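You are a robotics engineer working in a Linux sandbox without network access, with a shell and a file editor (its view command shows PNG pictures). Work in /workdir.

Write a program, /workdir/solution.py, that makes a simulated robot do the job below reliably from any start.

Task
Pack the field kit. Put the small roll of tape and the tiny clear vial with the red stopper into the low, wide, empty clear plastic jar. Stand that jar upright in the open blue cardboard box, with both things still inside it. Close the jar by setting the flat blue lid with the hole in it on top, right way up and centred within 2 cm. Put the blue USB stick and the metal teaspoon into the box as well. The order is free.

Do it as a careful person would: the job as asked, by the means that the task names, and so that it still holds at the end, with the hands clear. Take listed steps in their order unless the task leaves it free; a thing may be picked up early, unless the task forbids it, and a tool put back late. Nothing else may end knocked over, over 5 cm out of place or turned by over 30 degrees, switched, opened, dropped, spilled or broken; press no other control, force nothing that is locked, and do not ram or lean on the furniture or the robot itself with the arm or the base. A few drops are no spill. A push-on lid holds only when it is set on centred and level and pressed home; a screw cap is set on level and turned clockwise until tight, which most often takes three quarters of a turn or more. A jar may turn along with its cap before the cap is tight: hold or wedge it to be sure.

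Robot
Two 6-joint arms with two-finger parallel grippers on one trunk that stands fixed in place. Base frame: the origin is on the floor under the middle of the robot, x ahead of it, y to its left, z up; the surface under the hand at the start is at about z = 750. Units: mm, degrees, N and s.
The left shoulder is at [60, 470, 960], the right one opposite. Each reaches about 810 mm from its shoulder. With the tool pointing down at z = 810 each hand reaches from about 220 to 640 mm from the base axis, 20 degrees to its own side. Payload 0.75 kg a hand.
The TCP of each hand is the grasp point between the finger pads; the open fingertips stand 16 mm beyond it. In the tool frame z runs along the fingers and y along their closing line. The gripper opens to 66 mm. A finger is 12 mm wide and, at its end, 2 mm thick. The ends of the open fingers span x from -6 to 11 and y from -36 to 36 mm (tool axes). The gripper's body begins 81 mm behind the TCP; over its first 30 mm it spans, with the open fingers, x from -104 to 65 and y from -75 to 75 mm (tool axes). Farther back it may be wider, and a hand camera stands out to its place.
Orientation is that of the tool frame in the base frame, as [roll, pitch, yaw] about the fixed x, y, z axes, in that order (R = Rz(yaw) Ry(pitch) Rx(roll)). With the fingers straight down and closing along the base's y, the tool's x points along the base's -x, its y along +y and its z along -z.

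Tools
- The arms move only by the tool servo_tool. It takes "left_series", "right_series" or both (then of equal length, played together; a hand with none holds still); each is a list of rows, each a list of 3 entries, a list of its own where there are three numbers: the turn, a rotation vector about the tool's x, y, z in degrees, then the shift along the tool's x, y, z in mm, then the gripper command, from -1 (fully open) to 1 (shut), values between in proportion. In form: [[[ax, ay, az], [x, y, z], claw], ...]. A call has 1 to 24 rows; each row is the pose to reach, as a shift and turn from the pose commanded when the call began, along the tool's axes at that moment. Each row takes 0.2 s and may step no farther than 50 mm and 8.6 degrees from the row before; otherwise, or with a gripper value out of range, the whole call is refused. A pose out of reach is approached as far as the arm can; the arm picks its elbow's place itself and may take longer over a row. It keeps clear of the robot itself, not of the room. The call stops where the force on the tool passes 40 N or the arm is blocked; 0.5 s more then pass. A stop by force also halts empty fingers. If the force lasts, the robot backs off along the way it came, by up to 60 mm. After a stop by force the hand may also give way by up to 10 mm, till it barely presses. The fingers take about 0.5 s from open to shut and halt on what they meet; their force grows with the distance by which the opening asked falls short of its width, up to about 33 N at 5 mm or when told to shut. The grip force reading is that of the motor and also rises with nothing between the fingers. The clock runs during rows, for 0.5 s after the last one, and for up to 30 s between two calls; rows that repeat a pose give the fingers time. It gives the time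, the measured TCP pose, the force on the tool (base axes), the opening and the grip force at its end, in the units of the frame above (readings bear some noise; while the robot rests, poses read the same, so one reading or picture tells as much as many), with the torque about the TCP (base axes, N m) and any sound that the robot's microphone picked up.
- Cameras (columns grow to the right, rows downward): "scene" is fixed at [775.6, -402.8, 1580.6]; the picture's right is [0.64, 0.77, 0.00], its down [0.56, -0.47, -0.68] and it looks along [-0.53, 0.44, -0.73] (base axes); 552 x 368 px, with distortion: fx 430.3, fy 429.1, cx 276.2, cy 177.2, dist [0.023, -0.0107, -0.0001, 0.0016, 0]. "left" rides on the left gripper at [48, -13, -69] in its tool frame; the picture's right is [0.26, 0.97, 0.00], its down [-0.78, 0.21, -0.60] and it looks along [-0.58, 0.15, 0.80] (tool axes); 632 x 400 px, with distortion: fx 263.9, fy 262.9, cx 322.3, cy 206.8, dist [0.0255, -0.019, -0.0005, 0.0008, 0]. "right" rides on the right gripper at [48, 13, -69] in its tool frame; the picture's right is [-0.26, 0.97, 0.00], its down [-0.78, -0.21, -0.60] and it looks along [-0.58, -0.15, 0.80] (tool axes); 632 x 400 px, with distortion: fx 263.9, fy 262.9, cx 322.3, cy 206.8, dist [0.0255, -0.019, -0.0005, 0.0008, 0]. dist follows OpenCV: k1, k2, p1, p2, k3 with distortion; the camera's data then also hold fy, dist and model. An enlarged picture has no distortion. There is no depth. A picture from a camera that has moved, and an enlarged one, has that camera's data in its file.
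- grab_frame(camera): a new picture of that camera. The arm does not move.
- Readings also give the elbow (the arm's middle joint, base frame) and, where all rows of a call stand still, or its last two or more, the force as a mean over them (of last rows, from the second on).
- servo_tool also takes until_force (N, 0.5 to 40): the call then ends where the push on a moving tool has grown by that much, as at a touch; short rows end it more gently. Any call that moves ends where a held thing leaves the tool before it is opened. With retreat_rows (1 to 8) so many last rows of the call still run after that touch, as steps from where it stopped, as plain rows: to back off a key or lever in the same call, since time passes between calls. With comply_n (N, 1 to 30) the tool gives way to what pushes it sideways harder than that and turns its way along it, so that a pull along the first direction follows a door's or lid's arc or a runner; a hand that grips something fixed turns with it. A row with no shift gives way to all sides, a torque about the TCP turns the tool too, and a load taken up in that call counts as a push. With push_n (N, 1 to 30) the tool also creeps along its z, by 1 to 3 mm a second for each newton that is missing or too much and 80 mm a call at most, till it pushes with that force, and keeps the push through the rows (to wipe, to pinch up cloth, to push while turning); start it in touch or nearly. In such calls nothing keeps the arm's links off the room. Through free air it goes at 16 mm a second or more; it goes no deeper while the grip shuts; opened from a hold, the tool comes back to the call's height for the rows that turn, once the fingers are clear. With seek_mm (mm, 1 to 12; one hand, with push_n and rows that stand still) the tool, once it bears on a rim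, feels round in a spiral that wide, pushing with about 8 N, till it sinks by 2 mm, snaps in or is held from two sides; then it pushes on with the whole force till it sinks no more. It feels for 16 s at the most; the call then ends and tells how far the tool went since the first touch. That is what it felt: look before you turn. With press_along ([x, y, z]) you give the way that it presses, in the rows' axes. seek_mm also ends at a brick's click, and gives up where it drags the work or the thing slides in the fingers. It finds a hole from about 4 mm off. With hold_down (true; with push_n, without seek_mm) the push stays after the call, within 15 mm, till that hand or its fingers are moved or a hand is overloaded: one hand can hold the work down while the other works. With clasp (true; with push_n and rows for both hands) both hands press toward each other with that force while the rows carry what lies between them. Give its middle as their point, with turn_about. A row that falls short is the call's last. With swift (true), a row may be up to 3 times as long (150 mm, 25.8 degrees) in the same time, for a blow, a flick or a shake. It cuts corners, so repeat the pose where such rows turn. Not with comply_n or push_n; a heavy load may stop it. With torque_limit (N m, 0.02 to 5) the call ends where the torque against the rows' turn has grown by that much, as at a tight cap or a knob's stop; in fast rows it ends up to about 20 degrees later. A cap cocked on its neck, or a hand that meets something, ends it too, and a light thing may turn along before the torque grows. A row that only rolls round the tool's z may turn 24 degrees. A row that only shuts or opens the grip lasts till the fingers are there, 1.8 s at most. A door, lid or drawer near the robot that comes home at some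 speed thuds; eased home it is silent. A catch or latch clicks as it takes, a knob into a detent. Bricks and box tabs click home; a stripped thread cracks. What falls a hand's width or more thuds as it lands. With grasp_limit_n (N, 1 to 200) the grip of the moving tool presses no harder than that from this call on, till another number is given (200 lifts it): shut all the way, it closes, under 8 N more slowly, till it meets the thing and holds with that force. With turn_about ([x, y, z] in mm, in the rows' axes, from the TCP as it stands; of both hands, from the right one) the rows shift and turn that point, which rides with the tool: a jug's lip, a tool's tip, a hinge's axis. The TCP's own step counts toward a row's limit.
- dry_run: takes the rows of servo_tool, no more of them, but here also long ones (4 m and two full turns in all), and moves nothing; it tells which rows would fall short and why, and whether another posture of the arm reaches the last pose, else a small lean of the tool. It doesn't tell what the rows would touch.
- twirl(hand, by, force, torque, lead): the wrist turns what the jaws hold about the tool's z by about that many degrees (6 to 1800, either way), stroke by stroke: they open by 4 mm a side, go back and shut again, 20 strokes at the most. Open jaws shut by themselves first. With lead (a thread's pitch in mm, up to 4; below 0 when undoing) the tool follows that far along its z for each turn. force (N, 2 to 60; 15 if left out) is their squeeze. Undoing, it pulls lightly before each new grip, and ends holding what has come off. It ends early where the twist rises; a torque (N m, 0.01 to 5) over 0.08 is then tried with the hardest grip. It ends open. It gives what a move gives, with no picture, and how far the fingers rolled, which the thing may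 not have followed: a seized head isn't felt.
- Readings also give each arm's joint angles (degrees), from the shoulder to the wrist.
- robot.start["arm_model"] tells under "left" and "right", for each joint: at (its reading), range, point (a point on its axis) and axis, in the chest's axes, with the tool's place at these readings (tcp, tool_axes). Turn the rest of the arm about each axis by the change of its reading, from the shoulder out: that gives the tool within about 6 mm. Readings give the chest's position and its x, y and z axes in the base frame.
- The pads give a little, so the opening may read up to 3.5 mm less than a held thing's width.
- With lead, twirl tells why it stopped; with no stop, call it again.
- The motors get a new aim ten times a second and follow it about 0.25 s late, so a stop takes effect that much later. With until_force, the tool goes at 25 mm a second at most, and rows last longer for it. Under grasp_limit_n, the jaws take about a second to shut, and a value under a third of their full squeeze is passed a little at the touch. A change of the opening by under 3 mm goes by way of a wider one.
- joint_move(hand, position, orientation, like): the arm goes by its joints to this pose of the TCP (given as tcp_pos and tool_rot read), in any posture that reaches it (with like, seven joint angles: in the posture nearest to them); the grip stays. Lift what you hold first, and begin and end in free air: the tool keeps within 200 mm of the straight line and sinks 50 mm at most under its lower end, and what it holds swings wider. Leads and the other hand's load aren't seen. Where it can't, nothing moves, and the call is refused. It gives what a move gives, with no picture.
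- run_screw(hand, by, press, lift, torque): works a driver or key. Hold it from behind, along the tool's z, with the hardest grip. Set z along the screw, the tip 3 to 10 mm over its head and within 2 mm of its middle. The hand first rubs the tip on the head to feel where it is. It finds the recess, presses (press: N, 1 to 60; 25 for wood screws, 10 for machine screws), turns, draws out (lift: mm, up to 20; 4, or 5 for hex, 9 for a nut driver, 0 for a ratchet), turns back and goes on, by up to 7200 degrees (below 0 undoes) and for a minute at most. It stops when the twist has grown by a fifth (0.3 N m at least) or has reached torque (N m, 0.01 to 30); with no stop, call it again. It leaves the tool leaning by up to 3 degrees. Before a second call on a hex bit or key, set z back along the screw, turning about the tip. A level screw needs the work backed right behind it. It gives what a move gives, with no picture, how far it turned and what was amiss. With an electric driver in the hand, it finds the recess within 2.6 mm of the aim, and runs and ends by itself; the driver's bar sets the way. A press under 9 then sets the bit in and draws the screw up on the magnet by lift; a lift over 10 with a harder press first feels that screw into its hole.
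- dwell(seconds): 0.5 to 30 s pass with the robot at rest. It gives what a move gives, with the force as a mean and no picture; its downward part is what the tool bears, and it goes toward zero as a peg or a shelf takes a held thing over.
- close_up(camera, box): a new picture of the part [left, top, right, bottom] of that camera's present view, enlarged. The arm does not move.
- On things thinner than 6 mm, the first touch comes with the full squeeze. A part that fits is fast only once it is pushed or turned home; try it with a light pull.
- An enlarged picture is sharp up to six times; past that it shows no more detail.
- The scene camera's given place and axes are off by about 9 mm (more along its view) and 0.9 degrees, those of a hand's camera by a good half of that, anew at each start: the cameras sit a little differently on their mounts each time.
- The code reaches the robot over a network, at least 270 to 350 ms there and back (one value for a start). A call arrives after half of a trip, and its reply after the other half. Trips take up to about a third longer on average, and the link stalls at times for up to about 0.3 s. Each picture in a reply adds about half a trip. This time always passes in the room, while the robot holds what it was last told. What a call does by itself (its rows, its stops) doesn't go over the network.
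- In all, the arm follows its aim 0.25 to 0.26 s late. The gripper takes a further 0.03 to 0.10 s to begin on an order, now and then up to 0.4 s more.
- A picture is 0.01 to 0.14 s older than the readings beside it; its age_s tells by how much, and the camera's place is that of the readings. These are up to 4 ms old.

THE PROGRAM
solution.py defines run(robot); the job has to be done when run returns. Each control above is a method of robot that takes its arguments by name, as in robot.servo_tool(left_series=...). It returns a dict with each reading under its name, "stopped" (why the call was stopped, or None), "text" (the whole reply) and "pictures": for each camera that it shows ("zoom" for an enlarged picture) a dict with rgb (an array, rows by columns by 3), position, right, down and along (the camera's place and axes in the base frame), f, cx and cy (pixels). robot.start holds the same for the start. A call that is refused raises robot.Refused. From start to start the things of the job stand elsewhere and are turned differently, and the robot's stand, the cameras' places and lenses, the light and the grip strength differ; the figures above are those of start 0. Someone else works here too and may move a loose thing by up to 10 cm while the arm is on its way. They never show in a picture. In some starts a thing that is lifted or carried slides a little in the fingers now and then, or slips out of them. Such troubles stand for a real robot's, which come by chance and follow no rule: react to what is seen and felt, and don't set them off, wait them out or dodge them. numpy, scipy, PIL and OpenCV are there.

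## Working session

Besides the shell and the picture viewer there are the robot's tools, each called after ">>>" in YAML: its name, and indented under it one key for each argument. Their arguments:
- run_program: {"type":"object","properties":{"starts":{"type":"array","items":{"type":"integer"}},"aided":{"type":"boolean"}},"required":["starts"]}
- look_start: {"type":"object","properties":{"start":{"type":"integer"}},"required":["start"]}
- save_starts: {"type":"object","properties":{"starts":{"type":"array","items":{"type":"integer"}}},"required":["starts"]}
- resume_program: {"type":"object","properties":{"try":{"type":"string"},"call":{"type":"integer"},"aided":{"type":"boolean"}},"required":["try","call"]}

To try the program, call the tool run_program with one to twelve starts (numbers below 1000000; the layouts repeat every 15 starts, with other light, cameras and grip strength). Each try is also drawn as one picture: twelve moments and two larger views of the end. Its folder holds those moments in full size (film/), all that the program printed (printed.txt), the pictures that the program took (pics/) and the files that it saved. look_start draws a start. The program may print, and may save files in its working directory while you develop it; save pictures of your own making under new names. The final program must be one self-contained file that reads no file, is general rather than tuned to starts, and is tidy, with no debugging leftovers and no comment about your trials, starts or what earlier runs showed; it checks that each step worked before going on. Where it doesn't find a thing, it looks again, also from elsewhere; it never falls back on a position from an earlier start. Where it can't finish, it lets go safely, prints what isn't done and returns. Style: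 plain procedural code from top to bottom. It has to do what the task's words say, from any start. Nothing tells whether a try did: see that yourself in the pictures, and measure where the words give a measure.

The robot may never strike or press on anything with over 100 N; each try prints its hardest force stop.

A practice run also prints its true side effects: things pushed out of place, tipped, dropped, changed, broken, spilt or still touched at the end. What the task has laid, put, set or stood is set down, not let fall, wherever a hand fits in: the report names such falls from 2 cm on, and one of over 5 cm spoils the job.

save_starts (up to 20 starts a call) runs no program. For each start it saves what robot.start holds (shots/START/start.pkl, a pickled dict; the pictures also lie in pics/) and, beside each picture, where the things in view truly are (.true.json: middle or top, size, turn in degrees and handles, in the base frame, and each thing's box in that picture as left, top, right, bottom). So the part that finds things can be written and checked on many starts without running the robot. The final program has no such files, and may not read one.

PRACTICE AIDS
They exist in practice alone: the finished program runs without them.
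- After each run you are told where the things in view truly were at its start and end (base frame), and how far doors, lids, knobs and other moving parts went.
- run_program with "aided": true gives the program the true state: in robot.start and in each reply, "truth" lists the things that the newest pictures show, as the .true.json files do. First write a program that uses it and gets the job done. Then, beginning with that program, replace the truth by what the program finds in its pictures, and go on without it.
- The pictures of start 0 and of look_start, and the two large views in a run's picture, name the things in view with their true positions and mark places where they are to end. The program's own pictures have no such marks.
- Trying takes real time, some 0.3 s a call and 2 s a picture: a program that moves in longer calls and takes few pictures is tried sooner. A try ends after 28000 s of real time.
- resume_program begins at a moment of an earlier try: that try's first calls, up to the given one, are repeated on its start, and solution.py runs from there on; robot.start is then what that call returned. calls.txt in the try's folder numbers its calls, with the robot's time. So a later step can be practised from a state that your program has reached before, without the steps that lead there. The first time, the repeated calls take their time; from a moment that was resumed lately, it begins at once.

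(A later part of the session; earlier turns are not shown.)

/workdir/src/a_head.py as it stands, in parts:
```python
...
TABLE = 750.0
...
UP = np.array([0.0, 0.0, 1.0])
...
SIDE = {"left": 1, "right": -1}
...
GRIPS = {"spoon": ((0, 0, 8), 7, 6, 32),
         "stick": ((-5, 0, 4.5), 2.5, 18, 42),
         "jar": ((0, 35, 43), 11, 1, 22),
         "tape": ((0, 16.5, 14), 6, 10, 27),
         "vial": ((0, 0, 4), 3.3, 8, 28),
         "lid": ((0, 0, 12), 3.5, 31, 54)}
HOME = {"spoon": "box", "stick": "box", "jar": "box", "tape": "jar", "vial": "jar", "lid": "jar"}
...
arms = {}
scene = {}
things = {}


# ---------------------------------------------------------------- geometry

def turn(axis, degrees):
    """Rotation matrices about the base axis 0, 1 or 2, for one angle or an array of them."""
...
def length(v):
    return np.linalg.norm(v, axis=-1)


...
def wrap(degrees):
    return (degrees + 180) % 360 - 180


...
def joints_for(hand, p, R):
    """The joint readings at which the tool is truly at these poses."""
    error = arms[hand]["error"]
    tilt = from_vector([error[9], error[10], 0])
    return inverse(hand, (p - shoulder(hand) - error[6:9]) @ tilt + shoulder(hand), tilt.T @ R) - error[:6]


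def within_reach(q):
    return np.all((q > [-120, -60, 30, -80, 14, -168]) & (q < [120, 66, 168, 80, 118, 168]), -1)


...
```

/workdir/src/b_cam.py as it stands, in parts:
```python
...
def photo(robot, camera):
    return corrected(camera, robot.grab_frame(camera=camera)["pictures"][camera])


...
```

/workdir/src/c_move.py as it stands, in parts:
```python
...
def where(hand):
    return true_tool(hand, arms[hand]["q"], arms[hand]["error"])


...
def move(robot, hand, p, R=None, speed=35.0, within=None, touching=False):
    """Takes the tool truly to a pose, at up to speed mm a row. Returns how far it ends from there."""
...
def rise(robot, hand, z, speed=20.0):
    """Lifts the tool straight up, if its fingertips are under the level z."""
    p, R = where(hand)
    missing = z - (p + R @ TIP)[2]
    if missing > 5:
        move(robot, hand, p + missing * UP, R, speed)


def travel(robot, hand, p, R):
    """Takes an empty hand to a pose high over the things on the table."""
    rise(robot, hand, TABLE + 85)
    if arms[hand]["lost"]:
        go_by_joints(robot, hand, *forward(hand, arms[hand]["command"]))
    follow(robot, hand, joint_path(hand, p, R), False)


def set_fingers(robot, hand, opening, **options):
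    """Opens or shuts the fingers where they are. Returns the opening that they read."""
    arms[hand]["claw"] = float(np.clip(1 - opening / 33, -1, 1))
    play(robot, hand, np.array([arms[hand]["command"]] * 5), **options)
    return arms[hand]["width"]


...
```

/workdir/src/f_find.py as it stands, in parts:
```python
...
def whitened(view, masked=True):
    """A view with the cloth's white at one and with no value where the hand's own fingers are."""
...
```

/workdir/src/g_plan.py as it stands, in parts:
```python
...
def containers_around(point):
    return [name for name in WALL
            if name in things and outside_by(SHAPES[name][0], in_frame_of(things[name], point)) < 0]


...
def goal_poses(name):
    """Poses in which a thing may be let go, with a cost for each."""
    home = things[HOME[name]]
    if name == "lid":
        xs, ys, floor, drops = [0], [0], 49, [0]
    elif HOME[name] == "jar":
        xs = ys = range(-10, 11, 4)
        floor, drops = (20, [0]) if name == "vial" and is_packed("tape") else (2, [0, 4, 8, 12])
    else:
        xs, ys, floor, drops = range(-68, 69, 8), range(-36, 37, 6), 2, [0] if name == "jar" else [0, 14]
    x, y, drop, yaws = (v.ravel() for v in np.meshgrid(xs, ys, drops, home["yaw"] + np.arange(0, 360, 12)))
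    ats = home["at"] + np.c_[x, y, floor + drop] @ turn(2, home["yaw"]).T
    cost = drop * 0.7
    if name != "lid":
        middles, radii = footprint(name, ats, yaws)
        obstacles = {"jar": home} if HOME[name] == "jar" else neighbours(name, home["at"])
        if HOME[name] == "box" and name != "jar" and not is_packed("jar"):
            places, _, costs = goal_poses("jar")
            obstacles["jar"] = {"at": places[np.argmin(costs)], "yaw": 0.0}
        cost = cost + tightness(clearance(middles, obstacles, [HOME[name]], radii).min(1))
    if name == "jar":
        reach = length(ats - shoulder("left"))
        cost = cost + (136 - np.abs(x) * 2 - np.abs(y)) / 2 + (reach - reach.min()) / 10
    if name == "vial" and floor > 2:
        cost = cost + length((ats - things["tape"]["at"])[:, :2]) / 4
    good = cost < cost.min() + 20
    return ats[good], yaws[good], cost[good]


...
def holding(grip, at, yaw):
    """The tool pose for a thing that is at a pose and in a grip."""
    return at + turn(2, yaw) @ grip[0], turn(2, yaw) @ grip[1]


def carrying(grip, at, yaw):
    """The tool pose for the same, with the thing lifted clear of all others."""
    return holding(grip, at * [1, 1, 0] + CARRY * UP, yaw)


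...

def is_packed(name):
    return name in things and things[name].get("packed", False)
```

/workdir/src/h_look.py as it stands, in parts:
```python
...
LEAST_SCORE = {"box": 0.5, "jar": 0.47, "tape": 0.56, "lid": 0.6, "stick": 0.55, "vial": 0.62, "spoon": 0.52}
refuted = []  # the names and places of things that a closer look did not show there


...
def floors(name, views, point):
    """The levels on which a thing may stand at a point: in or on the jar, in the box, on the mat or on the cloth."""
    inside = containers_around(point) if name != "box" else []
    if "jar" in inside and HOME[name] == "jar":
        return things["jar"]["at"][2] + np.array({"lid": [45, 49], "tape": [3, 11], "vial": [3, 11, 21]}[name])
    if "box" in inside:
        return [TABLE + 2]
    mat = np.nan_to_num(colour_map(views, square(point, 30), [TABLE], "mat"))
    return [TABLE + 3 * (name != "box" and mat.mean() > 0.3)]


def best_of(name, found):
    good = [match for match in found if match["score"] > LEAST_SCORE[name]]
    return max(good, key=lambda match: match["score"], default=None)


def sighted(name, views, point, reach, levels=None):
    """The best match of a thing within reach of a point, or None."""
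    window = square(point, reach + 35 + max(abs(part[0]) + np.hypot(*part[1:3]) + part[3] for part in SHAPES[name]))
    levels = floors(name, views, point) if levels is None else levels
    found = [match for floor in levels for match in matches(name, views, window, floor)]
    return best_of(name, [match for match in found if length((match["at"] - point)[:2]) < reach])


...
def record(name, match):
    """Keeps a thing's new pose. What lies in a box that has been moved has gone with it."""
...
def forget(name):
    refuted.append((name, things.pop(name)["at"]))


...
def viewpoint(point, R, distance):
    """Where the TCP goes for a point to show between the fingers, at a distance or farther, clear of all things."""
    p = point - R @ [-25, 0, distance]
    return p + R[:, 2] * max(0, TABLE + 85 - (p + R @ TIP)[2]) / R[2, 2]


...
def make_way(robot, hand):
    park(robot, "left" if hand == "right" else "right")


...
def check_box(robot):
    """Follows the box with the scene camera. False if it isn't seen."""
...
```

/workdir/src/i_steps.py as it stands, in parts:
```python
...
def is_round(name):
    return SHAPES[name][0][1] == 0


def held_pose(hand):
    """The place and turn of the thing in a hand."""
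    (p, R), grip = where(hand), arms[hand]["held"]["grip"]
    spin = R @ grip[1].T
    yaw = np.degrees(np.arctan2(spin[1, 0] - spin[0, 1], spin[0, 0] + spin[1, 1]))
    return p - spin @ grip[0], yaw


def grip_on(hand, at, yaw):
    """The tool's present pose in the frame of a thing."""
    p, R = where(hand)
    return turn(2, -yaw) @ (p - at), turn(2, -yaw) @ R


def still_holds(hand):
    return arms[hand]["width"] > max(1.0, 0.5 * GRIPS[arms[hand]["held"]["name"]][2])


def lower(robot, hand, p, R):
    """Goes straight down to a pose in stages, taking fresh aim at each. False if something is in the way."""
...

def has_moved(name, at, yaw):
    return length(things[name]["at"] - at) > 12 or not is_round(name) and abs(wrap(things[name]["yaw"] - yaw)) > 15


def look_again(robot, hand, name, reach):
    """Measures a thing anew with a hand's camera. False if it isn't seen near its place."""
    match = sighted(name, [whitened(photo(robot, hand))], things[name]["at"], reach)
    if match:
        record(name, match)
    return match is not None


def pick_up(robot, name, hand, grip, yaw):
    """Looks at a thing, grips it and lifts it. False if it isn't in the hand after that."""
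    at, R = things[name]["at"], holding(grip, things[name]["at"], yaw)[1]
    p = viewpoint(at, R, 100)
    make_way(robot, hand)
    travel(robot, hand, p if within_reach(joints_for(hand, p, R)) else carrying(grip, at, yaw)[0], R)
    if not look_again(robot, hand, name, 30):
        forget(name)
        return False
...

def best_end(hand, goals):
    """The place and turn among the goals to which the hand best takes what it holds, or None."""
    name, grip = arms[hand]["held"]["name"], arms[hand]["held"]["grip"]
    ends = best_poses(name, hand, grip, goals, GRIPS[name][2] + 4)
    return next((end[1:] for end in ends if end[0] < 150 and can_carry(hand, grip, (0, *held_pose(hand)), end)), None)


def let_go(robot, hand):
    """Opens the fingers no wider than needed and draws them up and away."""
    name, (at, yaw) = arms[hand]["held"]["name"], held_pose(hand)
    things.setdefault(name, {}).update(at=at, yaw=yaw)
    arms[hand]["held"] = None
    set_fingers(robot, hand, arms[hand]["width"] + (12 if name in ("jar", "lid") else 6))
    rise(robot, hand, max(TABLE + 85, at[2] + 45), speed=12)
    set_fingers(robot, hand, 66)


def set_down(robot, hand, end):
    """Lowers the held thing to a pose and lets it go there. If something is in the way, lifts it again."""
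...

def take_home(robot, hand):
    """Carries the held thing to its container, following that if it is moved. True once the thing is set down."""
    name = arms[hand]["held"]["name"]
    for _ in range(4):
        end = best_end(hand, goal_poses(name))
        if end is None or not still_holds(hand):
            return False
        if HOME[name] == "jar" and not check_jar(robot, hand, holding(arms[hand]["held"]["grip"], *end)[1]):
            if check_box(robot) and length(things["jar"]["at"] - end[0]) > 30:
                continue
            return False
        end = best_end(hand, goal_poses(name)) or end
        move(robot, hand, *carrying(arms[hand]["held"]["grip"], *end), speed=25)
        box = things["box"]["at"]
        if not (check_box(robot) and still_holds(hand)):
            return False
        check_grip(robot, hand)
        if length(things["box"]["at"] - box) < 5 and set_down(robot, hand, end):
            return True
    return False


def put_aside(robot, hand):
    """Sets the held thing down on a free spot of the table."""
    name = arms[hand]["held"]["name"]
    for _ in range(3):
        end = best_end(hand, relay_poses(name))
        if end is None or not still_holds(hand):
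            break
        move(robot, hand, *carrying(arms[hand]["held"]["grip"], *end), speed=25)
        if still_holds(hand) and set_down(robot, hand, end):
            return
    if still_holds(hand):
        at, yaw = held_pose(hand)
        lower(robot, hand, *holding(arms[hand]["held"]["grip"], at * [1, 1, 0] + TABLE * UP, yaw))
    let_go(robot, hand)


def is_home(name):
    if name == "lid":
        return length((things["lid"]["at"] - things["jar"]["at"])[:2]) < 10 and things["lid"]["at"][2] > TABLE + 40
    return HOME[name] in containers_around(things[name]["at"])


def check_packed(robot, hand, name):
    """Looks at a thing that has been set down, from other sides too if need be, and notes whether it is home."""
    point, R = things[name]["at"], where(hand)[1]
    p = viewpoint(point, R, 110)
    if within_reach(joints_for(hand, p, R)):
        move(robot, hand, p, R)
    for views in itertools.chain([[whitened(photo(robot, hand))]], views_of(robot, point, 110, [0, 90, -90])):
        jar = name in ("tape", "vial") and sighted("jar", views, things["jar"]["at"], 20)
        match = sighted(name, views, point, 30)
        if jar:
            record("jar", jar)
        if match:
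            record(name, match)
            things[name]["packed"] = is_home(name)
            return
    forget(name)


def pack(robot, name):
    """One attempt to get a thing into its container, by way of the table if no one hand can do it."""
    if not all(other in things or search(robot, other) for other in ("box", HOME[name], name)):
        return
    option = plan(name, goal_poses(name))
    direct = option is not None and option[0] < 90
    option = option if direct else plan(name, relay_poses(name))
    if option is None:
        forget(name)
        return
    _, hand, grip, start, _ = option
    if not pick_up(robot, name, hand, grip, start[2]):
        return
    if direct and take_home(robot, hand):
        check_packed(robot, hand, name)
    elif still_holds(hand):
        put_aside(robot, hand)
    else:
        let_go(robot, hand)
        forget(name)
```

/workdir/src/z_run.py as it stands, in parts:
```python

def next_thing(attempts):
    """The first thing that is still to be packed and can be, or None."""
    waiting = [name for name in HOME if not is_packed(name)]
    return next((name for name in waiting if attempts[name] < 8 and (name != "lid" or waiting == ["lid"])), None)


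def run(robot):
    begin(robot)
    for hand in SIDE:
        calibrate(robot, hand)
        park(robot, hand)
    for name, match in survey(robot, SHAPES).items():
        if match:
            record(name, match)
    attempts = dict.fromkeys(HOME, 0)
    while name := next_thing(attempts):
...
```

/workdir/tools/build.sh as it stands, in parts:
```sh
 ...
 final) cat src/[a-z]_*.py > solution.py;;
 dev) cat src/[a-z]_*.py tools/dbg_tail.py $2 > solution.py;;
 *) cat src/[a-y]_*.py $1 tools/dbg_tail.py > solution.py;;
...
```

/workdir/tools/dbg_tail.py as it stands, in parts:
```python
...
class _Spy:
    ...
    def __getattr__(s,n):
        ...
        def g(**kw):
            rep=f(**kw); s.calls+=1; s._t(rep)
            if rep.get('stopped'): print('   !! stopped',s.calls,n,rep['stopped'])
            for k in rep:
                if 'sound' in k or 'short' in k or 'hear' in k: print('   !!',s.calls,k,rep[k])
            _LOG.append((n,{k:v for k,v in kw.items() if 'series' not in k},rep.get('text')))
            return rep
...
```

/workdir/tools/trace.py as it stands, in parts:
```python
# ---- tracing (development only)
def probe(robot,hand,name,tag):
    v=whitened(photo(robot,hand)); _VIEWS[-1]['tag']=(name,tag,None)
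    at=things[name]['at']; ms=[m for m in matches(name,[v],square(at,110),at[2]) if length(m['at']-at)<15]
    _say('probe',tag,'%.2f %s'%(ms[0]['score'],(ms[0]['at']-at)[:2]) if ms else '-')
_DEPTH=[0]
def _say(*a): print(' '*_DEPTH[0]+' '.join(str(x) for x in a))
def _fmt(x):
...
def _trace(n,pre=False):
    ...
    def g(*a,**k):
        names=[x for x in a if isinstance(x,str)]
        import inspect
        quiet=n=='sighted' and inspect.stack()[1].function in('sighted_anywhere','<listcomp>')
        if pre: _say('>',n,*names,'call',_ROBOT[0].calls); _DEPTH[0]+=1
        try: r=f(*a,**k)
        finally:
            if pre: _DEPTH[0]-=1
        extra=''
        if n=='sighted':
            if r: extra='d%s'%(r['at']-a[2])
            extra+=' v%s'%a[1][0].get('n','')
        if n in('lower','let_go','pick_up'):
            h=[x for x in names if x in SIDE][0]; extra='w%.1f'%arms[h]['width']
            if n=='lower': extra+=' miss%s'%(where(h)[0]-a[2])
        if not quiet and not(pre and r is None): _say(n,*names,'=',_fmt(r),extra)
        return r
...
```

View /workdir/view/a.png

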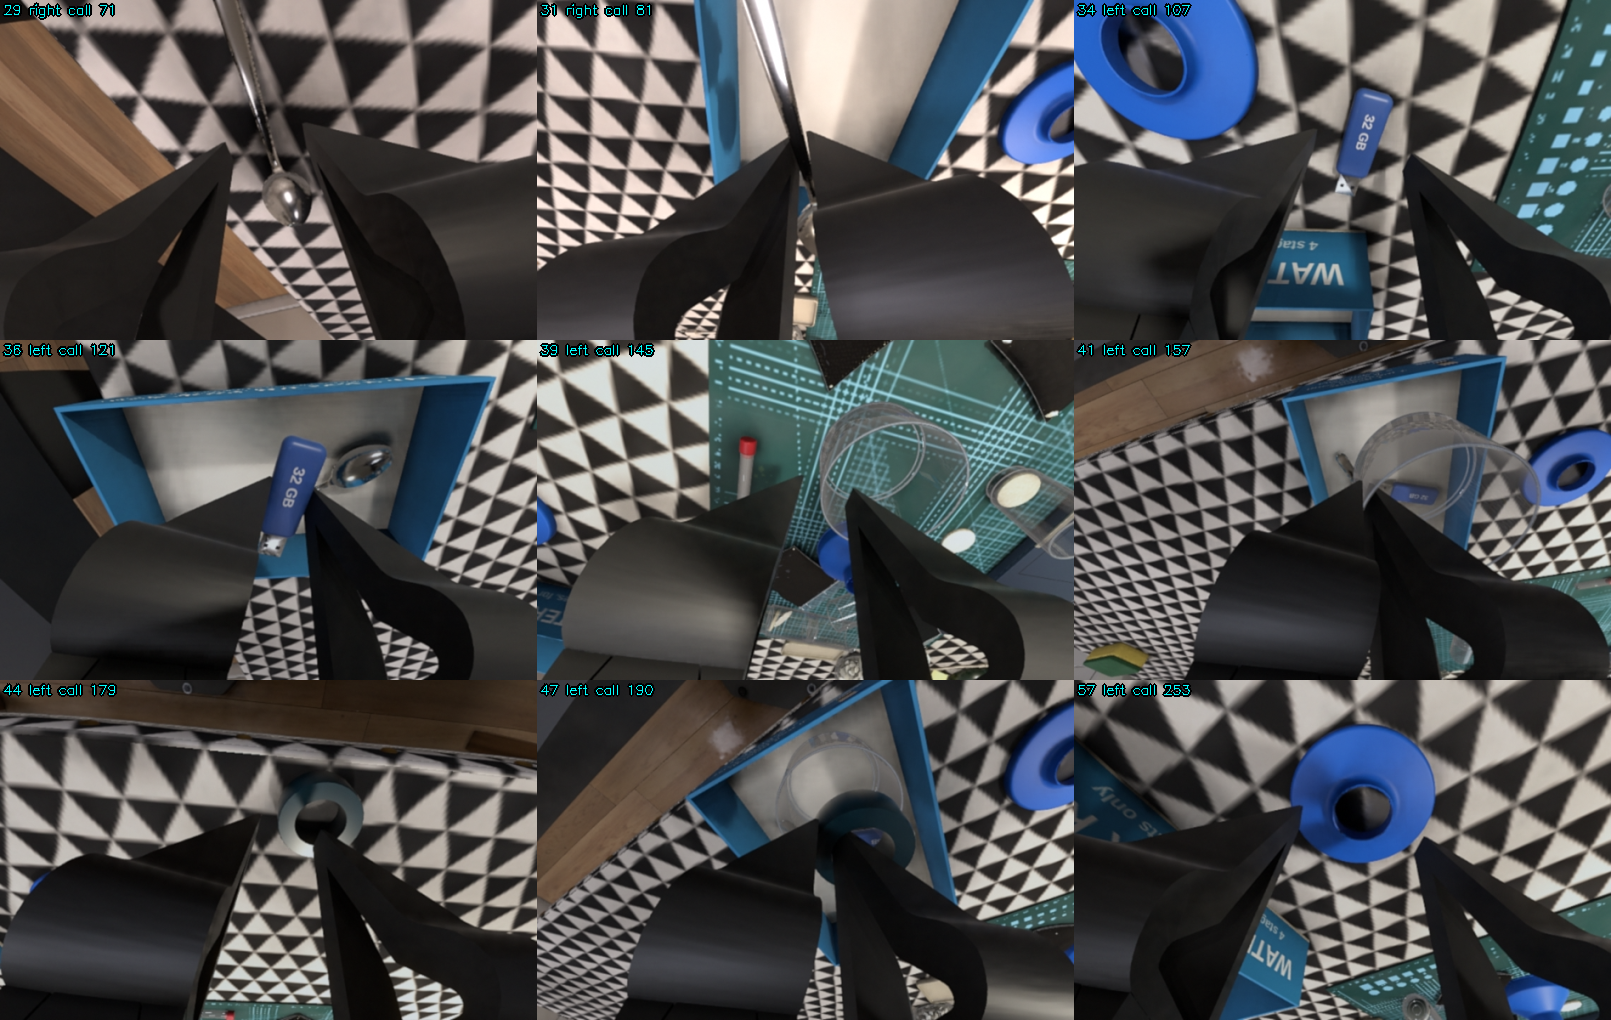

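```bash
cd /workdir && python3 - <<'EOF'
def sub(f,a,b):
    s=open(f).read(); assert a in s,(f,a); open(f,'w').write(s.replace(a,b))
f='src/g_plan.py'
sub(f,'''floor, drops = (20, [0]) if name == "vial" and is_packed("tape") else (2, [0, 4, 8, 12])''',
'''floor, drops = (26, [0]) if name == "vial" and is_packed("tape") else (6, [0, 4, 8])''')
sub(f,'''    if name == "vial" and floor > 2:
        cost = cost + length((ats - things["tape"]["at"])[:, :2]) / 4
''','''    if name == "vial" and is_packed("tape"):
        # It lies across the roll with its stopper beyond the edge, for the least push would pry that off.
        local = np.einsum("ni,nij->nj", ats - things["tape"]["at"], turn(2, yaws))
        cost = cost + 2 * np.abs(local[:, 0] - 7) + np.abs(local[:, 1]) / 2
''')
sub(f,'''def is_packed(name):
    return name in things and things[name].get("packed", False)
''','''def is_home(name):
    if name not in things or HOME[name] not in containers_around(things[name]["at"]):
        return False
    offset = things[name]["at"] - things[HOME[name]]["at"]
    return name != "lid" or length(offset[:2]) < 10 and offset[2] > 40


def is_packed(name):
    return name in set_by_hand and is_home(name)
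''')
sub('src/a_head.py','things = {}\n','things = {}\nset_by_hand = set()  # the things that have been set down, not dropped, where they are\nrefuted = []  # the names and places of things that a closer look did not show there\n')
f='src/h_look.py'
sub(f,'refuted = []  # the names and places of things that a closer look did not show there\n','')
sub(f,'{"lid": [45, 49], "tape": [3, 11], "vial": [3, 11, 21]}','{"lid": [45, 49], "tape": [4, 12], "vial": [4, 13, 22]}')
sub(f,'''def best_of(name, found):
    good = [match for match in found if match["score"] > LEAST_SCORE[name]]''','''def best_of(name, found, leniency=0.0):
    good = [match for match in found if match["score"] > LEAST_SCORE[name] - leniency]''')
sub(f,'''    """The best match of a thing within reach of a point, or None."""''','''    """The best match of a thing within reach of a point, or None. Within a short reach a weaker one will do."""''')
sub(f,'''if length((match["at"] - point)[:2]) < reach])''','''if length((match["at"] - point)[:2]) < reach], 0.15 * (reach < 10))''')
f='src/i_steps.py'
s=open(f).read()
a=s.index('def pick_up'); b=s.index('def best_end')
s=s[:a]+'''def reach_for(robot, name, hand, grip, yaw):
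    """Brings the open fingers around a thing, looking at it from above and from close by. True if they get there."""
    at, R = things[name]["at"], holding(grip, things[name]["at"], yaw)[1]
    p = viewpoint(at, R, 100)
    make_way(robot, hand)
    travel(robot, hand, p if within_reach(joints_for(hand, p, R)) else carrying(grip, at, yaw)[0], R)
    if not look_again(robot, hand, name, 30):
        forget(name)
        return False
    if has_moved(name, at, yaw):
        return False
    at, yaw = things[name]["at"], yaw if is_round(name) else things[name]["yaw"]
    move(robot, hand, *carrying(grip, at, yaw))
    set_fingers(robot, hand, GRIPS[name][3], grasp_limit_n=20)
    if not lower(robot, hand, *holding(grip, at + (GRIPS[name][1] + 18) * UP, yaw)):
        return False
    if not look_again(robot, hand, name, 8, [at[2]]) or has_moved(name, at, yaw):
        return False
    return lower(robot, hand, *holding(grip, things[name]["at"], yaw))


def pick_up(robot, name, hand, grip, yaw):
    """Grips a thing and lifts it. False, with the hand open and clear again, if the fingers don't find it."""
    if reach_for(robot, name, hand, grip, yaw):
        arms[hand]["held"] = {"name": name, "grip": grip}
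        if set_fingers(robot, hand, 0) < GRIPS[name][2] + 6 and still_holds(hand):
            set_by_hand.discard(name)
            move(robot, hand, *carrying(grip, *held_pose(hand)), speed=15)
            return True
        arms[hand]["held"] = None
        set_fingers(robot, hand, max(GRIPS[name][3], arms[hand]["width"] + 8))
    draw_back(robot, hand)
    return False


def check_grip(robot, hand):
    """Corrects the grip if the hand's camera shows that the thing has slid along the pads."""
    name, (at, yaw), R = arms[hand]["held"]["name"], held_pose(hand), where(hand)[1]
    match = sighted(name, [whitened(photo(robot, hand), masked=name != "vial")], at, 20, [at[2]])
    if match and not has_turned(name, match["yaw"], yaw):
        along = np.cross(R[:, 1], UP)
        slide = (match["at"] - at) @ along
        arms[hand]["held"]["grip"] = grip_on(hand, at + along * slide * (abs(slide) > 2.5 or name == "lid"), yaw)


def check_jar(robot, hand):
    """Measures the jar under a hand, from beside it where the held thing hides it. False if it isn't seen."""
    if arms[hand]["held"]["name"] != "lid" and look_again(robot, hand, "jar", 12):
        return True
    start, R = where(hand)
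    sides = [things["jar"]["at"] + 50 * UP - R @ [12, 100 * way * SIDE[hand], 100] for way in (1, -1)]
    seen = False
    for p in sorted(sides, key=lambda p: p[0] < 220):
        if not seen and still_holds(hand) and within_reach(joints_for(hand, p, R)):
            move(robot, hand, p, R, speed=25)
            seen = look_again(robot, hand, "jar", 30)
    move(robot, hand, start, R, speed=25)
    return seen


'''+s[b:]
s=s.replace('''def has_moved(name, at, yaw):
    return length(things[name]["at"] - at) > 12 or not is_round(name) and abs(wrap(things[name]["yaw"] - yaw)) > 15
''','''def draw_back(robot, hand):
    """Takes the empty fingers straight up, clear of all things, and opens them wide."""
    rise(robot, hand, TABLE + 95, speed=12)
    set_fingers(robot, hand, 66)


def has_turned(name, yaw, earlier):
    return not is_round(name) and abs(wrap(yaw - earlier)) > 15


def has_moved(name, at, yaw):
    return length(things[name]["at"] - at) > 12 or has_turned(name, things[name]["yaw"], yaw)
''')
s=s.replace('''def look_again(robot, hand, name, reach):''','''def look_again(robot, hand, name, reach, levels=None):''').replace('''things[name]["at"], reach)
    if match:
        record(name, match)
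    return match is not None''','''things[name]["at"], reach, levels)
    if match:
        record(name, match)
    return match is not None''')
s=s.replace('''    rise(robot, hand, max(TABLE + 85, at[2] + 45), speed=12)
    set_fingers(robot, hand, 66)
''','''    draw_back(robot, hand)
''')
s=s.replace('''        let_go(robot, hand)
        return True
''','''        set_by_hand.add(arms[hand]["held"]["name"])
        let_go(robot, hand)
        return True
''')
a=s.index('def take_home'); b=s.index('def put_aside')
s=s[:a]+'''def take_home(robot, hand):
    """Carries the held thing to its container, following that if it is moved. True once the thing is set down."""
    name = arms[hand]["held"]["name"]
    for _ in range(4):
        end = best_end(hand, goal_poses(name))
        if end is None or not still_holds(hand):
            return False
        move(robot, hand, *carrying(arms[hand]["held"]["grip"], *end), speed=25)
        box, home = things["box"]["at"], things[HOME[name]]["at"]
        seen = still_holds(hand) and (HOME[name] == "box" or check_jar(robot, hand))
        if not (still_holds(hand) and check_box(robot)):
            return False
        if length(things["box"]["at"] - box) > 0:
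            continue
        if not seen:
            forget("jar")
            return False
        shift = things[HOME[name]]["at"] - home
        if length(shift) < 8:
            check_grip(robot, hand)
            if set_down(robot, hand, (end[0] + shift, end[1])):
                return True
    return False


'''+s[b:]
a=s.index('def is_home'); b=s.index('def check_packed')
s=s[:a]+s[b:]
s=s.replace('''            things[name]["packed"] = is_home(name)
''','').replace('"""Looks at a thing that has been set down, from other sides too if need be, and notes whether it is home."""','"""Looks where a thing that has been set down now is, from other sides too if need be."""')
s=s.replace('''def pack(robot, name):''','''def pack(robot, name, attempt):''').replace('''for other in ("box", HOME[name], name)):
        return
''','''for other in ("box", HOME[name], name)) or is_packed(name):
        return
''').replace('option[0] < 90','option[0] < 60 + 30 * attempt')
open(f,'w').write(s)
sub('src/z_run.py','pack(robot, name)','pack(robot, name, attempts[name])')
f='tools/trace.py'
s=open(f).read(); a=s.index('def probe'); b=s.index('_DEPTH=[0]'); s=s[:a]+s[b:]
s=s.replace("def _say(*a): print(' '*_DEPTH[0]+' '.join(str(x) for x in a))","_TRACE=open('trace.txt','w')\ndef _say(*a): print(' '*_DEPTH[0]+' '.join(str(x) for x in a),file=_TRACE,flush=True)")
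s=s.replace("        if pre: _say('>'","        if pre: print(n[0]+':'+''.join(names),end=' '); _say('>'")
open(f,'w').write(s)
sub('tools/dbg_tail.py',"print('   !! stopped',s.calls,n,rep['stopped'])","print('!!',s.calls,rep['stopped'][:40]); _say('!! stopped',s.calls,n,rep['stopped'])")
sub('tools/dbg_tail.py',"print('   !!',s.calls,k,rep[k])","print('!!',s.calls,k,rep[k]); _say('!!',s.calls,k,rep[k])")
EOF
tools/build.sh dev tools/trace.py
```

```text
1378 solution.py
```

>>> run_program:
  starts: [32,33,34,35,36,37]

```text
start 32: the program ran to its end; ended at 711 s after 281 calls; force stops 0; side effects: none; picture: runs/008_start32/film.png
truly, at the start (base frame, mm): tape roll middle [253.0, 366.0, 759.0], turned 81.0 degrees; collecting jar middle [565.0, 232.0, 778.0], turned -90.0 degrees; small vial middle [485.0, 196.0, 757.0], turned 0.0 degrees; kit box inside top [298.0, -40.0, 752.0], turned 111.0 degrees; jar lid middle [311.0, 156.0, 757.0], turned -130.0 degrees; usb stick middle [423.0, 148.0, 754.0], turned 91.0 degrees; open kit box middle [298.0, -40.0, 776.0], turned 111.0 degrees; teaspoon middle [285.0, -264.0, 757.0], turned -98.0 degrees; porcelain sand sachet middle [525.0, 310.0, 758.0]; vial stopper middle [485.0, 221.0, 758.0], turned 0.0 degrees; small bag middle [600.0, 433.0, 753.0], turned -94.0 degrees; granite sachet middle [637.0, 319.0, 760.0]; lamp head middle [605.0, 430.0, 1303.0], turned to -0.0 degrees (shut 0.0, open 45.0); foam disc middle [533.0, 36.0, 767.0], turned 83.0 degrees; filter tube middle [548.0, 34.0, 769.0], turned 83.0 degrees; filter pad middle [543.0, 34.0, 764.0], turned 84.0 degrees
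truly, at the end (base frame, mm): tape roll middle [265.0, 3.0, 765.0], turned 41.0 degrees; collecting jar middle [273.0, 5.0, 777.0], turned -128.0 degrees; small vial middle [269.0, 0.0, 778.0], turned -114.0 degrees; kit box inside top [298.0, -40.0, 752.0], turned 111.0 degrees; jar lid middle [311.0, 156.0, 757.0], turned -130.0 degrees; usb stick middle [311.0, -41.0, 756.0], turned 63.0 degrees; open kit box middle [298.0, -40.0, 776.0], turned 111.0 degrees; teaspoon middle [285.0, -264.0, 757.0], turned -98.0 degrees; sponge middle [505.0, -620.0, 766.0]; porcelain sand sachet middle [525.0, 310.0, 758.0]; small bag middle [600.0, 433.0, 753.0], turned -94.0 degrees
truly, parts that move: lamp head turns from 0 (shut) to 45 (open) degrees: -0 at the start, -0 to -0 on the way, -0 at the end; salt jar clasp turns from 0 (shut) to 155 (open) degrees: 155 at the start, 155 to 155 on the way, 155 at the end
p:spoon p:spoon p:spoon p:spoon p:spoon p:spoon p:spoon p:spoon p:stick p:jar p:tape p:vial Not packed: spoon, lid

start 33: the program ran to its end; ended at 715 s after 288 calls; force stops 0; side effects: none; picture: runs/008_start33/film.png
truly, at the start (base frame, mm): tape roll middle [257.0, 348.0, 759.0], turned -74.0 degrees; collecting jar middle [615.0, 232.0, 778.0], turned -90.0 degrees; small vial middle [535.0, 196.0, 757.0], turned 0.0 degrees; kit box inside top [408.0, 16.0, 752.0], turned 87.0 degrees; jar lid middle [279.0, 107.0, 757.0], turned -9.0 degrees; usb stick middle [422.0, 232.0, 754.0], turned 173.0 degrees; open kit box middle [408.0, 16.0, 776.0], turned 87.0 degrees; teaspoon middle [298.0, -177.0, 757.0], turned -31.0 degrees; vial stopper middle [535.0, 221.0, 758.0], turned 0.0 degrees; porcelain sand sachet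 middle [575.0, 310.0, 758.0]; quartz sand sachet middle [591.0, 99.0, 759.0]; funnel middle [637.0, 148.0, 772.0], turned -90.0 degrees; small bag middle [650.0, 433.0, 753.0], turned -94.0 degrees; granite sachet middle [687.0, 319.0, 760.0]; cutting mat middle [659.0, 185.0, 751.0], turned -90.0 degrees; foam disc middle [583.0, 36.0, 767.0], turned 83.0 degrees
truly, at the end (base frame, mm): tape roll middle [403.0, 68.0, 765.0], turned -95.0 degrees; collecting jar middle [411.0, 68.0, 777.0], turned 155.0 degrees; small vial middle [407.0, 68.0, 778.0], turned -41.0 degrees; kit box inside top [408.0, 16.0, 752.0], turned 87.0 degrees; jar lid middle [411.0, 68.0, 804.0], turned -2.0 degrees; usb stick middle [382.0, 22.0, 756.0], turned 160.0 degrees; open kit box middle [408.0, 16.0, 776.0], turned 87.0 degrees; teaspoon middle [409.0, -10.0, 759.0], turned -129.0 degrees; sponge middle [555.0, -620.0, 766.0]; porcelain sand sachet middle [575.0, 310.0, 758.0]
truly, parts that move: salt jar clasp turns from 0 (shut) to 155 (open) degrees: 155 at the start, 155 to 155 on the way, 155 at the end
p:spoon p:spoon p:stick p:jar p:tape p:vial p:lid The kit is packed.

start 34: the program ran to its end; ended at 706 s after 279 calls; force stops 0; side effects: none; picture: runs/008_start34/film.png
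truly, at the start (base frame, mm): tape roll middle [281.0, 307.0, 759.0], turned -116.0 degrees; collecting jar middle [565.0, 182.0, 778.0], turned -90.0 degrees; small vial middle [485.0, 146.0, 757.0], turned 0.0 degrees; kit box inside top [330.0, -70.0, 752.0], turned 0.0 degrees; jar lid middle [297.0, 131.0, 757.0], turned 49.0 degrees; usb stick middle [304.0, 43.0, 754.0], turned -159.0 degrees; open kit box middle [330.0, -70.0, 776.0], turned 0.0 degrees; teaspoon middle [368.0, -191.0, 757.0], turned 175.0 degrees; porcelain sand sachet middle [525.0, 260.0, 758.0]; foam disc middle [533.0, -14.0, 767.0], turned 83.0 degrees; vial stopper middle [485.0, 171.0, 758.0], turned 0.0 degrees; small bag middle [600.0, 383.0, 753.0], turned -94.0 degrees; filter tube middle [548.0, -16.0, 769.0], turned 83.0 degrees; filter pad middle [543.0, -16.0, 764.0], turned 84.0 degrees; quartz sand sachet middle [541.0, 49.0, 759.0]; lamp head middle [605.0, 380.0, 1303.0], turned to -0.0 degrees (shut 0.0, open 45.0)
truly, at the end (base frame, mm): tape roll middle [273.0, -64.0, 765.0], turned -154.0 degrees; collecting jar middle [277.0, -55.0, 777.0], turned -119.0 degrees; small vial middle [272.0, -61.0, 778.0], turned 17.0 degrees; kit box inside top [330.0, -70.0, 752.0], turned 0.0 degrees; jar lid middle [278.0, -53.0, 807.0], turned 36.0 degrees; usb stick middle [388.0, -95.0, 756.0], turned -36.0 degrees; open kit box middle [330.0, -70.0, 776.0], turned 0.0 degrees; teaspoon middle [346.0, -72.0, 759.0], turned 37.0 degrees; sponge middle [505.0, -670.0, 766.0]; porcelain sand sachet middle [525.0, 260.0, 758.0]; small bag middle [600.0, 383.0, 753.0], turned -94.0 degrees
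truly, parts that move: lamp head turns from 0 (shut) to 45 (open) degrees: -0 at the start, -0 to -0 on the way, -0 at the end; salt jar clasp turns from 0 (shut) to 155 (open) degrees: 155 at the start, 155 to 155 on the way, 155 at the end
p:spoon p:stick p:stick p:stick s:stick p:jar p:tape p:vial p:lid The kit is packed.

start 35: the program ran to its end; ended at 800 s after 325 calls; force stops 0; side effects: none; picture: runs/008_start35/film.png
truly, at the start (base frame, mm): tape roll middle [303.0, 262.0, 759.0], turned 63.0 degrees; collecting jar middle [565.0, 132.0, 778.0], turned -90.0 degrees; small vial middle [485.0, 96.0, 757.0], turned 0.0 degrees; kit box inside top [325.0, -168.0, 752.0], turned -91.0 degrees; jar lid middle [262.0, 43.0, 757.0], turned -126.0 degrees; usb stick middle [403.0, 123.0, 754.0], turned -29.0 degrees; open kit box middle [325.0, -168.0, 776.0], turned -91.0 degrees; teaspoon middle [285.0, -360.0, 757.0], turned -95.0 degrees; vial stopper middle [485.0, 121.0, 758.0], turned 0.0 degrees; foam disc middle [533.0, -64.0, 767.0], turned 83.0 degrees; filter tube middle [548.0, -66.0, 769.0], turned 83.0 degrees; filter pad middle [543.0, -66.0, 764.0], turned 84.0 degrees; quartz sand sachet middle [541.0, -1.0, 759.0]; porcelain sand sachet middle [525.0, 210.0, 758.0]; filter tube middle [599.0, -73.0, 769.0], turned 83.0 degrees; funnel middle [587.0, 48.0, 772.0], turned -90.0 degrees
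truly, at the end (base frame, mm): tape roll middle [313.0, -123.0, 765.0], turned 112.0 degrees; collecting jar middle [318.0, -114.0, 777.0], turned -123.0 degrees; small vial middle [318.0, -119.0, 778.0], turned 5.0 degrees; kit box inside top [325.0, -168.0, 752.0], turned -91.0 degrees; jar lid middle [320.0, -112.0, 807.0], turned -136.0 degrees; usb stick middle [347.0, -228.0, 756.0], turned -43.0 degrees; open kit box middle [325.0, -168.0, 776.0], turned -91.0 degrees; teaspoon middle [321.0, -190.0, 759.0], turned -128.0 degrees; sponge middle [505.0, -720.0, 766.0]; vial stopper middle [316.0, -94.0, 778.0], turned 5.0 degrees; porcelain sand sachet middle [525.0, 210.0, 758.0]; small bag middle [600.0, 333.0, 753.0], turned -94.0 degrees
truly, parts that move: lamp button slides from 0 (shut) to 3 (open) mm: -0 at the start, -0 to -0 on the way, -0 at the end; salt jar clasp turns from 0 (shut) to 155 (open) degrees: 155 at the start, 155 to 155 on the way, 155 at the end
p:spoon p:stick p:left p:stick p:jar p:tape p:vial p:lid The kit is packed.

start 36: the program ran to its end; ended at 962 s after 385 calls; force stops 1, the hardest at 40 N; side effects: none; picture: runs/008_start36/film.png
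truly, at the start (base frame, mm): tape roll middle [234.0, 261.0, 759.0], turned -41.0 degrees; collecting jar middle [565.0, 132.0, 778.0], turned -90.0 degrees; kit box inside top [277.0, -144.0, 752.0], turned -2.0 degrees; jar lid middle [264.0, 108.0, 757.0], turned -141.0 degrees; usb stick middle [424.0, -42.0, 754.0], turned 79.0 degrees; open kit box middle [277.0, -144.0, 776.0], turned -2.0 degrees; teaspoon middle [207.0, -314.0, 757.0], turned -66.0 degrees; sponge middle [505.0, -720.0, 766.0]
truly, at the end (base frame, mm): tape roll middle [236.0, -134.0, 765.0], turned -3.0 degrees; collecting jar middle [228.0, -130.0, 777.0], turned -120.0 degrees; small vial middle [230.0, -131.0, 778.0], turned 18.0 degrees; kit box inside top [277.0, -144.0, 752.0], turned -2.0 degrees; jar lid middle [264.0, 108.0, 757.0], turned -141.0 degrees; usb stick middle [424.0, -42.0, 754.0], turned 79.0 degrees; open kit box middle [277.0, -144.0, 776.0], turned -2.0 degrees; teaspoon middle [207.0, -314.0, 757.0], turned -66.0 degrees; vial stopper middle [222.0, -107.0, 778.0], turned 18.0 degrees; sponge middle [505.0, -720.0, 766.0]; porcelain sand sachet middle [525.0, 211.0, 758.0]
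truly, parts that move: salt jar clasp turns from 0 (shut) to 155 (open) degrees: 155 at the start, 155 to 155 on the way, 155 at the end
p:spoon p:spoon p:spoon p:spoon p:spoon p:spoon p:spoon p:spoon p:stick p:stick p:stick p:stick p:stick p:stick p:stick p:stick p:jar p:tape !! 343 stopped in row 5 (left hand): the force 
p:vial Not packed: spoon, stick, lid

start 37: the program ran to its end; ended at 815 s after 314 calls; force stops 0; side effects: none; picture: runs/008_start37/film.png
truly, at the start (base frame, mm): tape roll middle [277.0, 331.0, 759.0], turned -70.0 degrees; collecting jar middle [565.0, 182.0, 778.0], turned -90.0 degrees; small vial middle [485.0, 146.0, 757.0], turned 0.0 degrees; kit box inside top [341.0, -72.0, 752.0], turned -163.0 degrees; jar lid middle [333.0, 92.0, 757.0], turned -17.0 degrees; usb stick middle [393.0, 181.0, 754.0], turned 21.0 degrees; open kit box middle [341.0, -72.0, 776.0], turned -163.0 degrees; teaspoon middle [319.0, -220.0, 757.0], turned -155.0 degrees; foam disc middle [533.0, -14.0, 767.0], turned 83.0 degrees; filter tube middle [548.0, -16.0, 769.0], turned 83.0 degrees; filter pad middle [543.0, -16.0, 764.0], turned 84.0 degrees; quartz sand sachet middle [541.0, 49.0, 759.0]; filter tube middle [599.0, -23.0, 769.0], turned 83.0 degrees; vial stopper middle [485.0, 171.0, 758.0], turned 0.0 degrees; enamel dish middle [600.0, -103.0, 756.0], turned -90.0 degrees; funnel middle [587.0, 98.0, 772.0], turned -90.0 degrees
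truly, at the end (base frame, mm): tape roll middle [288.0, -85.0, 765.0], turned -15.0 degrees; collecting jar middle [290.0, -78.0, 777.0], turned -113.0 degrees; small vial middle [289.0, -84.0, 778.0], turned -30.0 degrees; kit box inside top [341.0, -72.0, 752.0], turned -163.0 degrees; jar lid middle [289.0, -76.0, 807.0], turned -13.0 degrees; usb stick middle [413.0, -74.0, 756.0], turned -31.0 degrees; open kit box middle [341.0, -72.0, 776.0], turned -163.0 degrees; teaspoon middle [368.0, -65.0, 759.0], turned -126.0 degrees; sponge middle [505.0, -670.0, 766.0]; porcelain sand sachet middle [525.0, 260.0, 758.0]; small bag middle [600.0, 383.0, 753.0], turned -94.0 degrees
truly, parts that move: lamp head turns from 0 (shut) to 45 (open) degrees: -0 at the start, -0 to -0 on the way, -0 at the end; salt jar clasp turns from 0 (shut) to 155 (open) degrees: 155 at the start, 155 to 155 on the way, 155 at the end
p:spoon p:spoon s:spoon p:stick p:jar p:tape p:tape p:tape s:tape p:vial p:lid The kit is packed.
```

```bash
cd /workdir/runs && head -32 008_start32/trace.txt; echo ======; grep -v "^ lower" 008_start36/trace.txt | awk 'NR<30 || (NR>44 && NR<56)'; echo ...; sed -n '/pack tape/,/pack vial/p' 008_start36/trace.txt
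```

```text
calibrate left = True 
calibrate right = True 
sighted_anywhere box = 0.94 [297.4 -42.4 750.0] y110 
sighted_anywhere jar = 0.74 [569.2 226.8 753.0] y0 
sighted_anywhere tape = 0.92 [261.0 364.0 753.0] y0 
sighted_anywhere lid = 0.97 [314.8 154.2 750.0] y0 
sighted_anywhere vial = 1.04 [488.0 196.0 753.0] y90 
sighted_anywhere stick = 0.86 [426.0 144.0 750.0] y90 
sighted_anywhere spoon = 0.78 [ 283.5 -265.5  750.0] y262 
> pack spoon call 55
 plan spoon = cost 1 right lean 0 [ 283.5 -265.5  750.0] -> [304.4 -61.1 752.0] 
 sighted spoon = 0.70 [ 284.2 -267.8  750.0] y265 d[ 0.8 -2.2  0.0] v26
 lower right = True w31.9 miss[0.3 0.4 0.4]
 sighted spoon = None  v27
 pick_up spoon right = False w66.0
> pack spoon call 68
 plan spoon = cost 0 right lean 0 [ 284.2 -267.8  750.0] -> [304.4 -61.1 752.0] 
 sighted spoon = 0.68 [ 284.5 -268.2  750.0] y265 d[ 0.2 -0.5  0.0] v28
 lower right = True w31.4 miss[ 0.1  0.4 -0.7]
 sighted spoon = None  v29
 pick_up spoon right = False w65.5
> pack spoon call 79
 plan spoon = cost 0 right lean 0 [ 284.5 -268.2  750.0] -> [304.4 -61.1 752.0] 
 sighted spoon = 0.66 [ 284.8 -267.5  750.0] y265 d[0.2 0.8 0.0] v30
 lower right = True w32.6 miss[-0.8 -0.1 -0.1]
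 sighted spoon = None  v31
 pick_up spoon right = False w65.7
> pack spoon call 90
 plan spoon = cost 0 right lean 0 [ 284.8 -267.5  750.0] -> [304.4 -61.1 752.0] 
 sighted spoon = 0.67 [ 284.2 -268.0  750.0] y265 d[-0.5 -0.5  0.0] v32
 lower right = True w32.2 miss[-0.5  0.4 -0.9]
 sighted spoon = None  v33
======
calibrate left = True 
calibrate right = True 
sighted_anywhere box = 0.95 [ 278.9 -143.9  750.0] y178 
sighted_anywhere jar = 0.69 [569.0 130.2 753.0] y0 
sighted_anywhere tape = 0.87 [240.0 258.2 753.0] y0 
sighted_anywhere lid = 0.96 [267.8 107.2 750.0] y0 
sighted_anywhere vial = 1.01 [488.5 100.0 753.0] y90 
sighted_anywhere stick = 0.87 [427.5 -43.5 750.0] y78 
sighted_anywhere spoon = 0.55 [ 208.2 -313.0  750.0] y295 
> pack spoon call 54
 plan spoon = cost 5 right lean -5 [ 208.2 -313.0  750.0] -> [ 298.4 -156.6  752.0] 
 sighted spoon = 0.67 [ 209.2 -315.2  750.0] y294 d[ 1.0 -2.2  0.0] v25
 pick_up spoon right = False w66.0
> pack spoon call 69
 plan spoon = cost 5 right lean -5 [ 209.2 -315.2  750.0] -> [ 298.4 -156.6  752.0] 
 sighted spoon = 0.65 [ 209.8 -315.2  750.0] y294 d[0.5 0.0 0.0] v26
 pick_up spoon right = False w66.0
> pack spoon call 83
 plan spoon = cost 5 right lean 0 [ 209.8 -315.2  750.0] -> [ 298.4 -156.6  752.0] 
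 sighted spoon = 0.66 [ 209.2 -314.0  750.0] y292 d[-0.5  1.2  0.0] v27
 pick_up spoon right = False w65.7
> pack spoon call 97
 plan spoon = cost 5 right lean -5 [ 209.2 -314.0  750.0] -> [ 298.4 -156.6  752.0] 
 sighted spoon = 0.63 [ 209.0 -315.5  750.0] y294 d[-0.2 -1.5  0.0] v28
 pick_up spoon right = False w65.7
> pack spoon call 110
 plan spoon = cost 5 right lean -5 [ 209.0 -315.5  750.0] -> [ 298.4 -156.6  752.0] 
 sighted spoon = 0.65 [ 209.5 -315.2  750.0] y294 d[0.5 0.2 0.0] v29
 pick_up spoon right = False w65.8
 pick_up stick right = False w66.0
> pack stick call 176
 plan stick = cost 0 right lean 0 [427.2 -43.5 750.0] -> [ 283.1 -138.0  752.0] 
 sighted stick = 0.73 [427.5 -43.8 750.0] y79 d[ 0.2 -0.2  0.0] v34
 pick_up stick right = False w66.1
> pack stick call 190
 plan stick = cost 0 right lean 0 [427.5 -43.8 750.0] -> [ 283.1 -138.0  752.0] 
 sighted stick = 0.73 [427.5 -43.2 750.0] y79 d[0.0 0.5 0.0] v35
 pick_up stick right = False w65.8
> pack stick call 204
 plan stick = cost 0 right lean 0 [427.5 -43.2 750.0] -> [ 283.1 -138.0  752.0] 
...
> pack tape call 313
 plan tape = cost 46 left lean 10 [240.0 258.2 753.0] -> [ 239.3 -133.2  762.0] 
 sighted tape = 0.74 [238.0 261.2 750.0] y0 d[-2.0  3.0 -3.0] v46
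 lower left = True w26.4 miss[ 0.4 -0.7  0.3]
 sighted tape = 0.75 [238.0 261.0 750.0] y0 d[ 0.0 -0.2  0.0] v47
 lower left = True w26.4 miss[-0.1  0.1  0.4]
 pick_up tape left = True w9.1
 sighted jar = 0.49 [ 230.0 -132.2  752.0] y0 d[ 0.8 -1.0  0.0] v48
 sighted box = 0.77 [ 279.0 -143.7  750.0] y178 d[0.1 0.1 0.0] v49
 sighted tape = None  v50
 !! stopped 343 servo_tool stopped in row 5 (left hand): the force on the tool passed its limit at 40 N (the readings are from after the stop); the commanded pose is now the measured one
 lower left = True w9.1 miss[-0.3  1.3 -1.2]
 let_go left = None w66.0
 take_home left = True 
 sighted jar = 0.76 [ 230.0 -130.0  752.0] y0 d[0.0 2.2 0.0] v51
 sighted tape = 0.83 [ 239.0 -133.6  756.0] y0 d[-0.8 -0.8 -4.8] v51
> pack vial call 351
```

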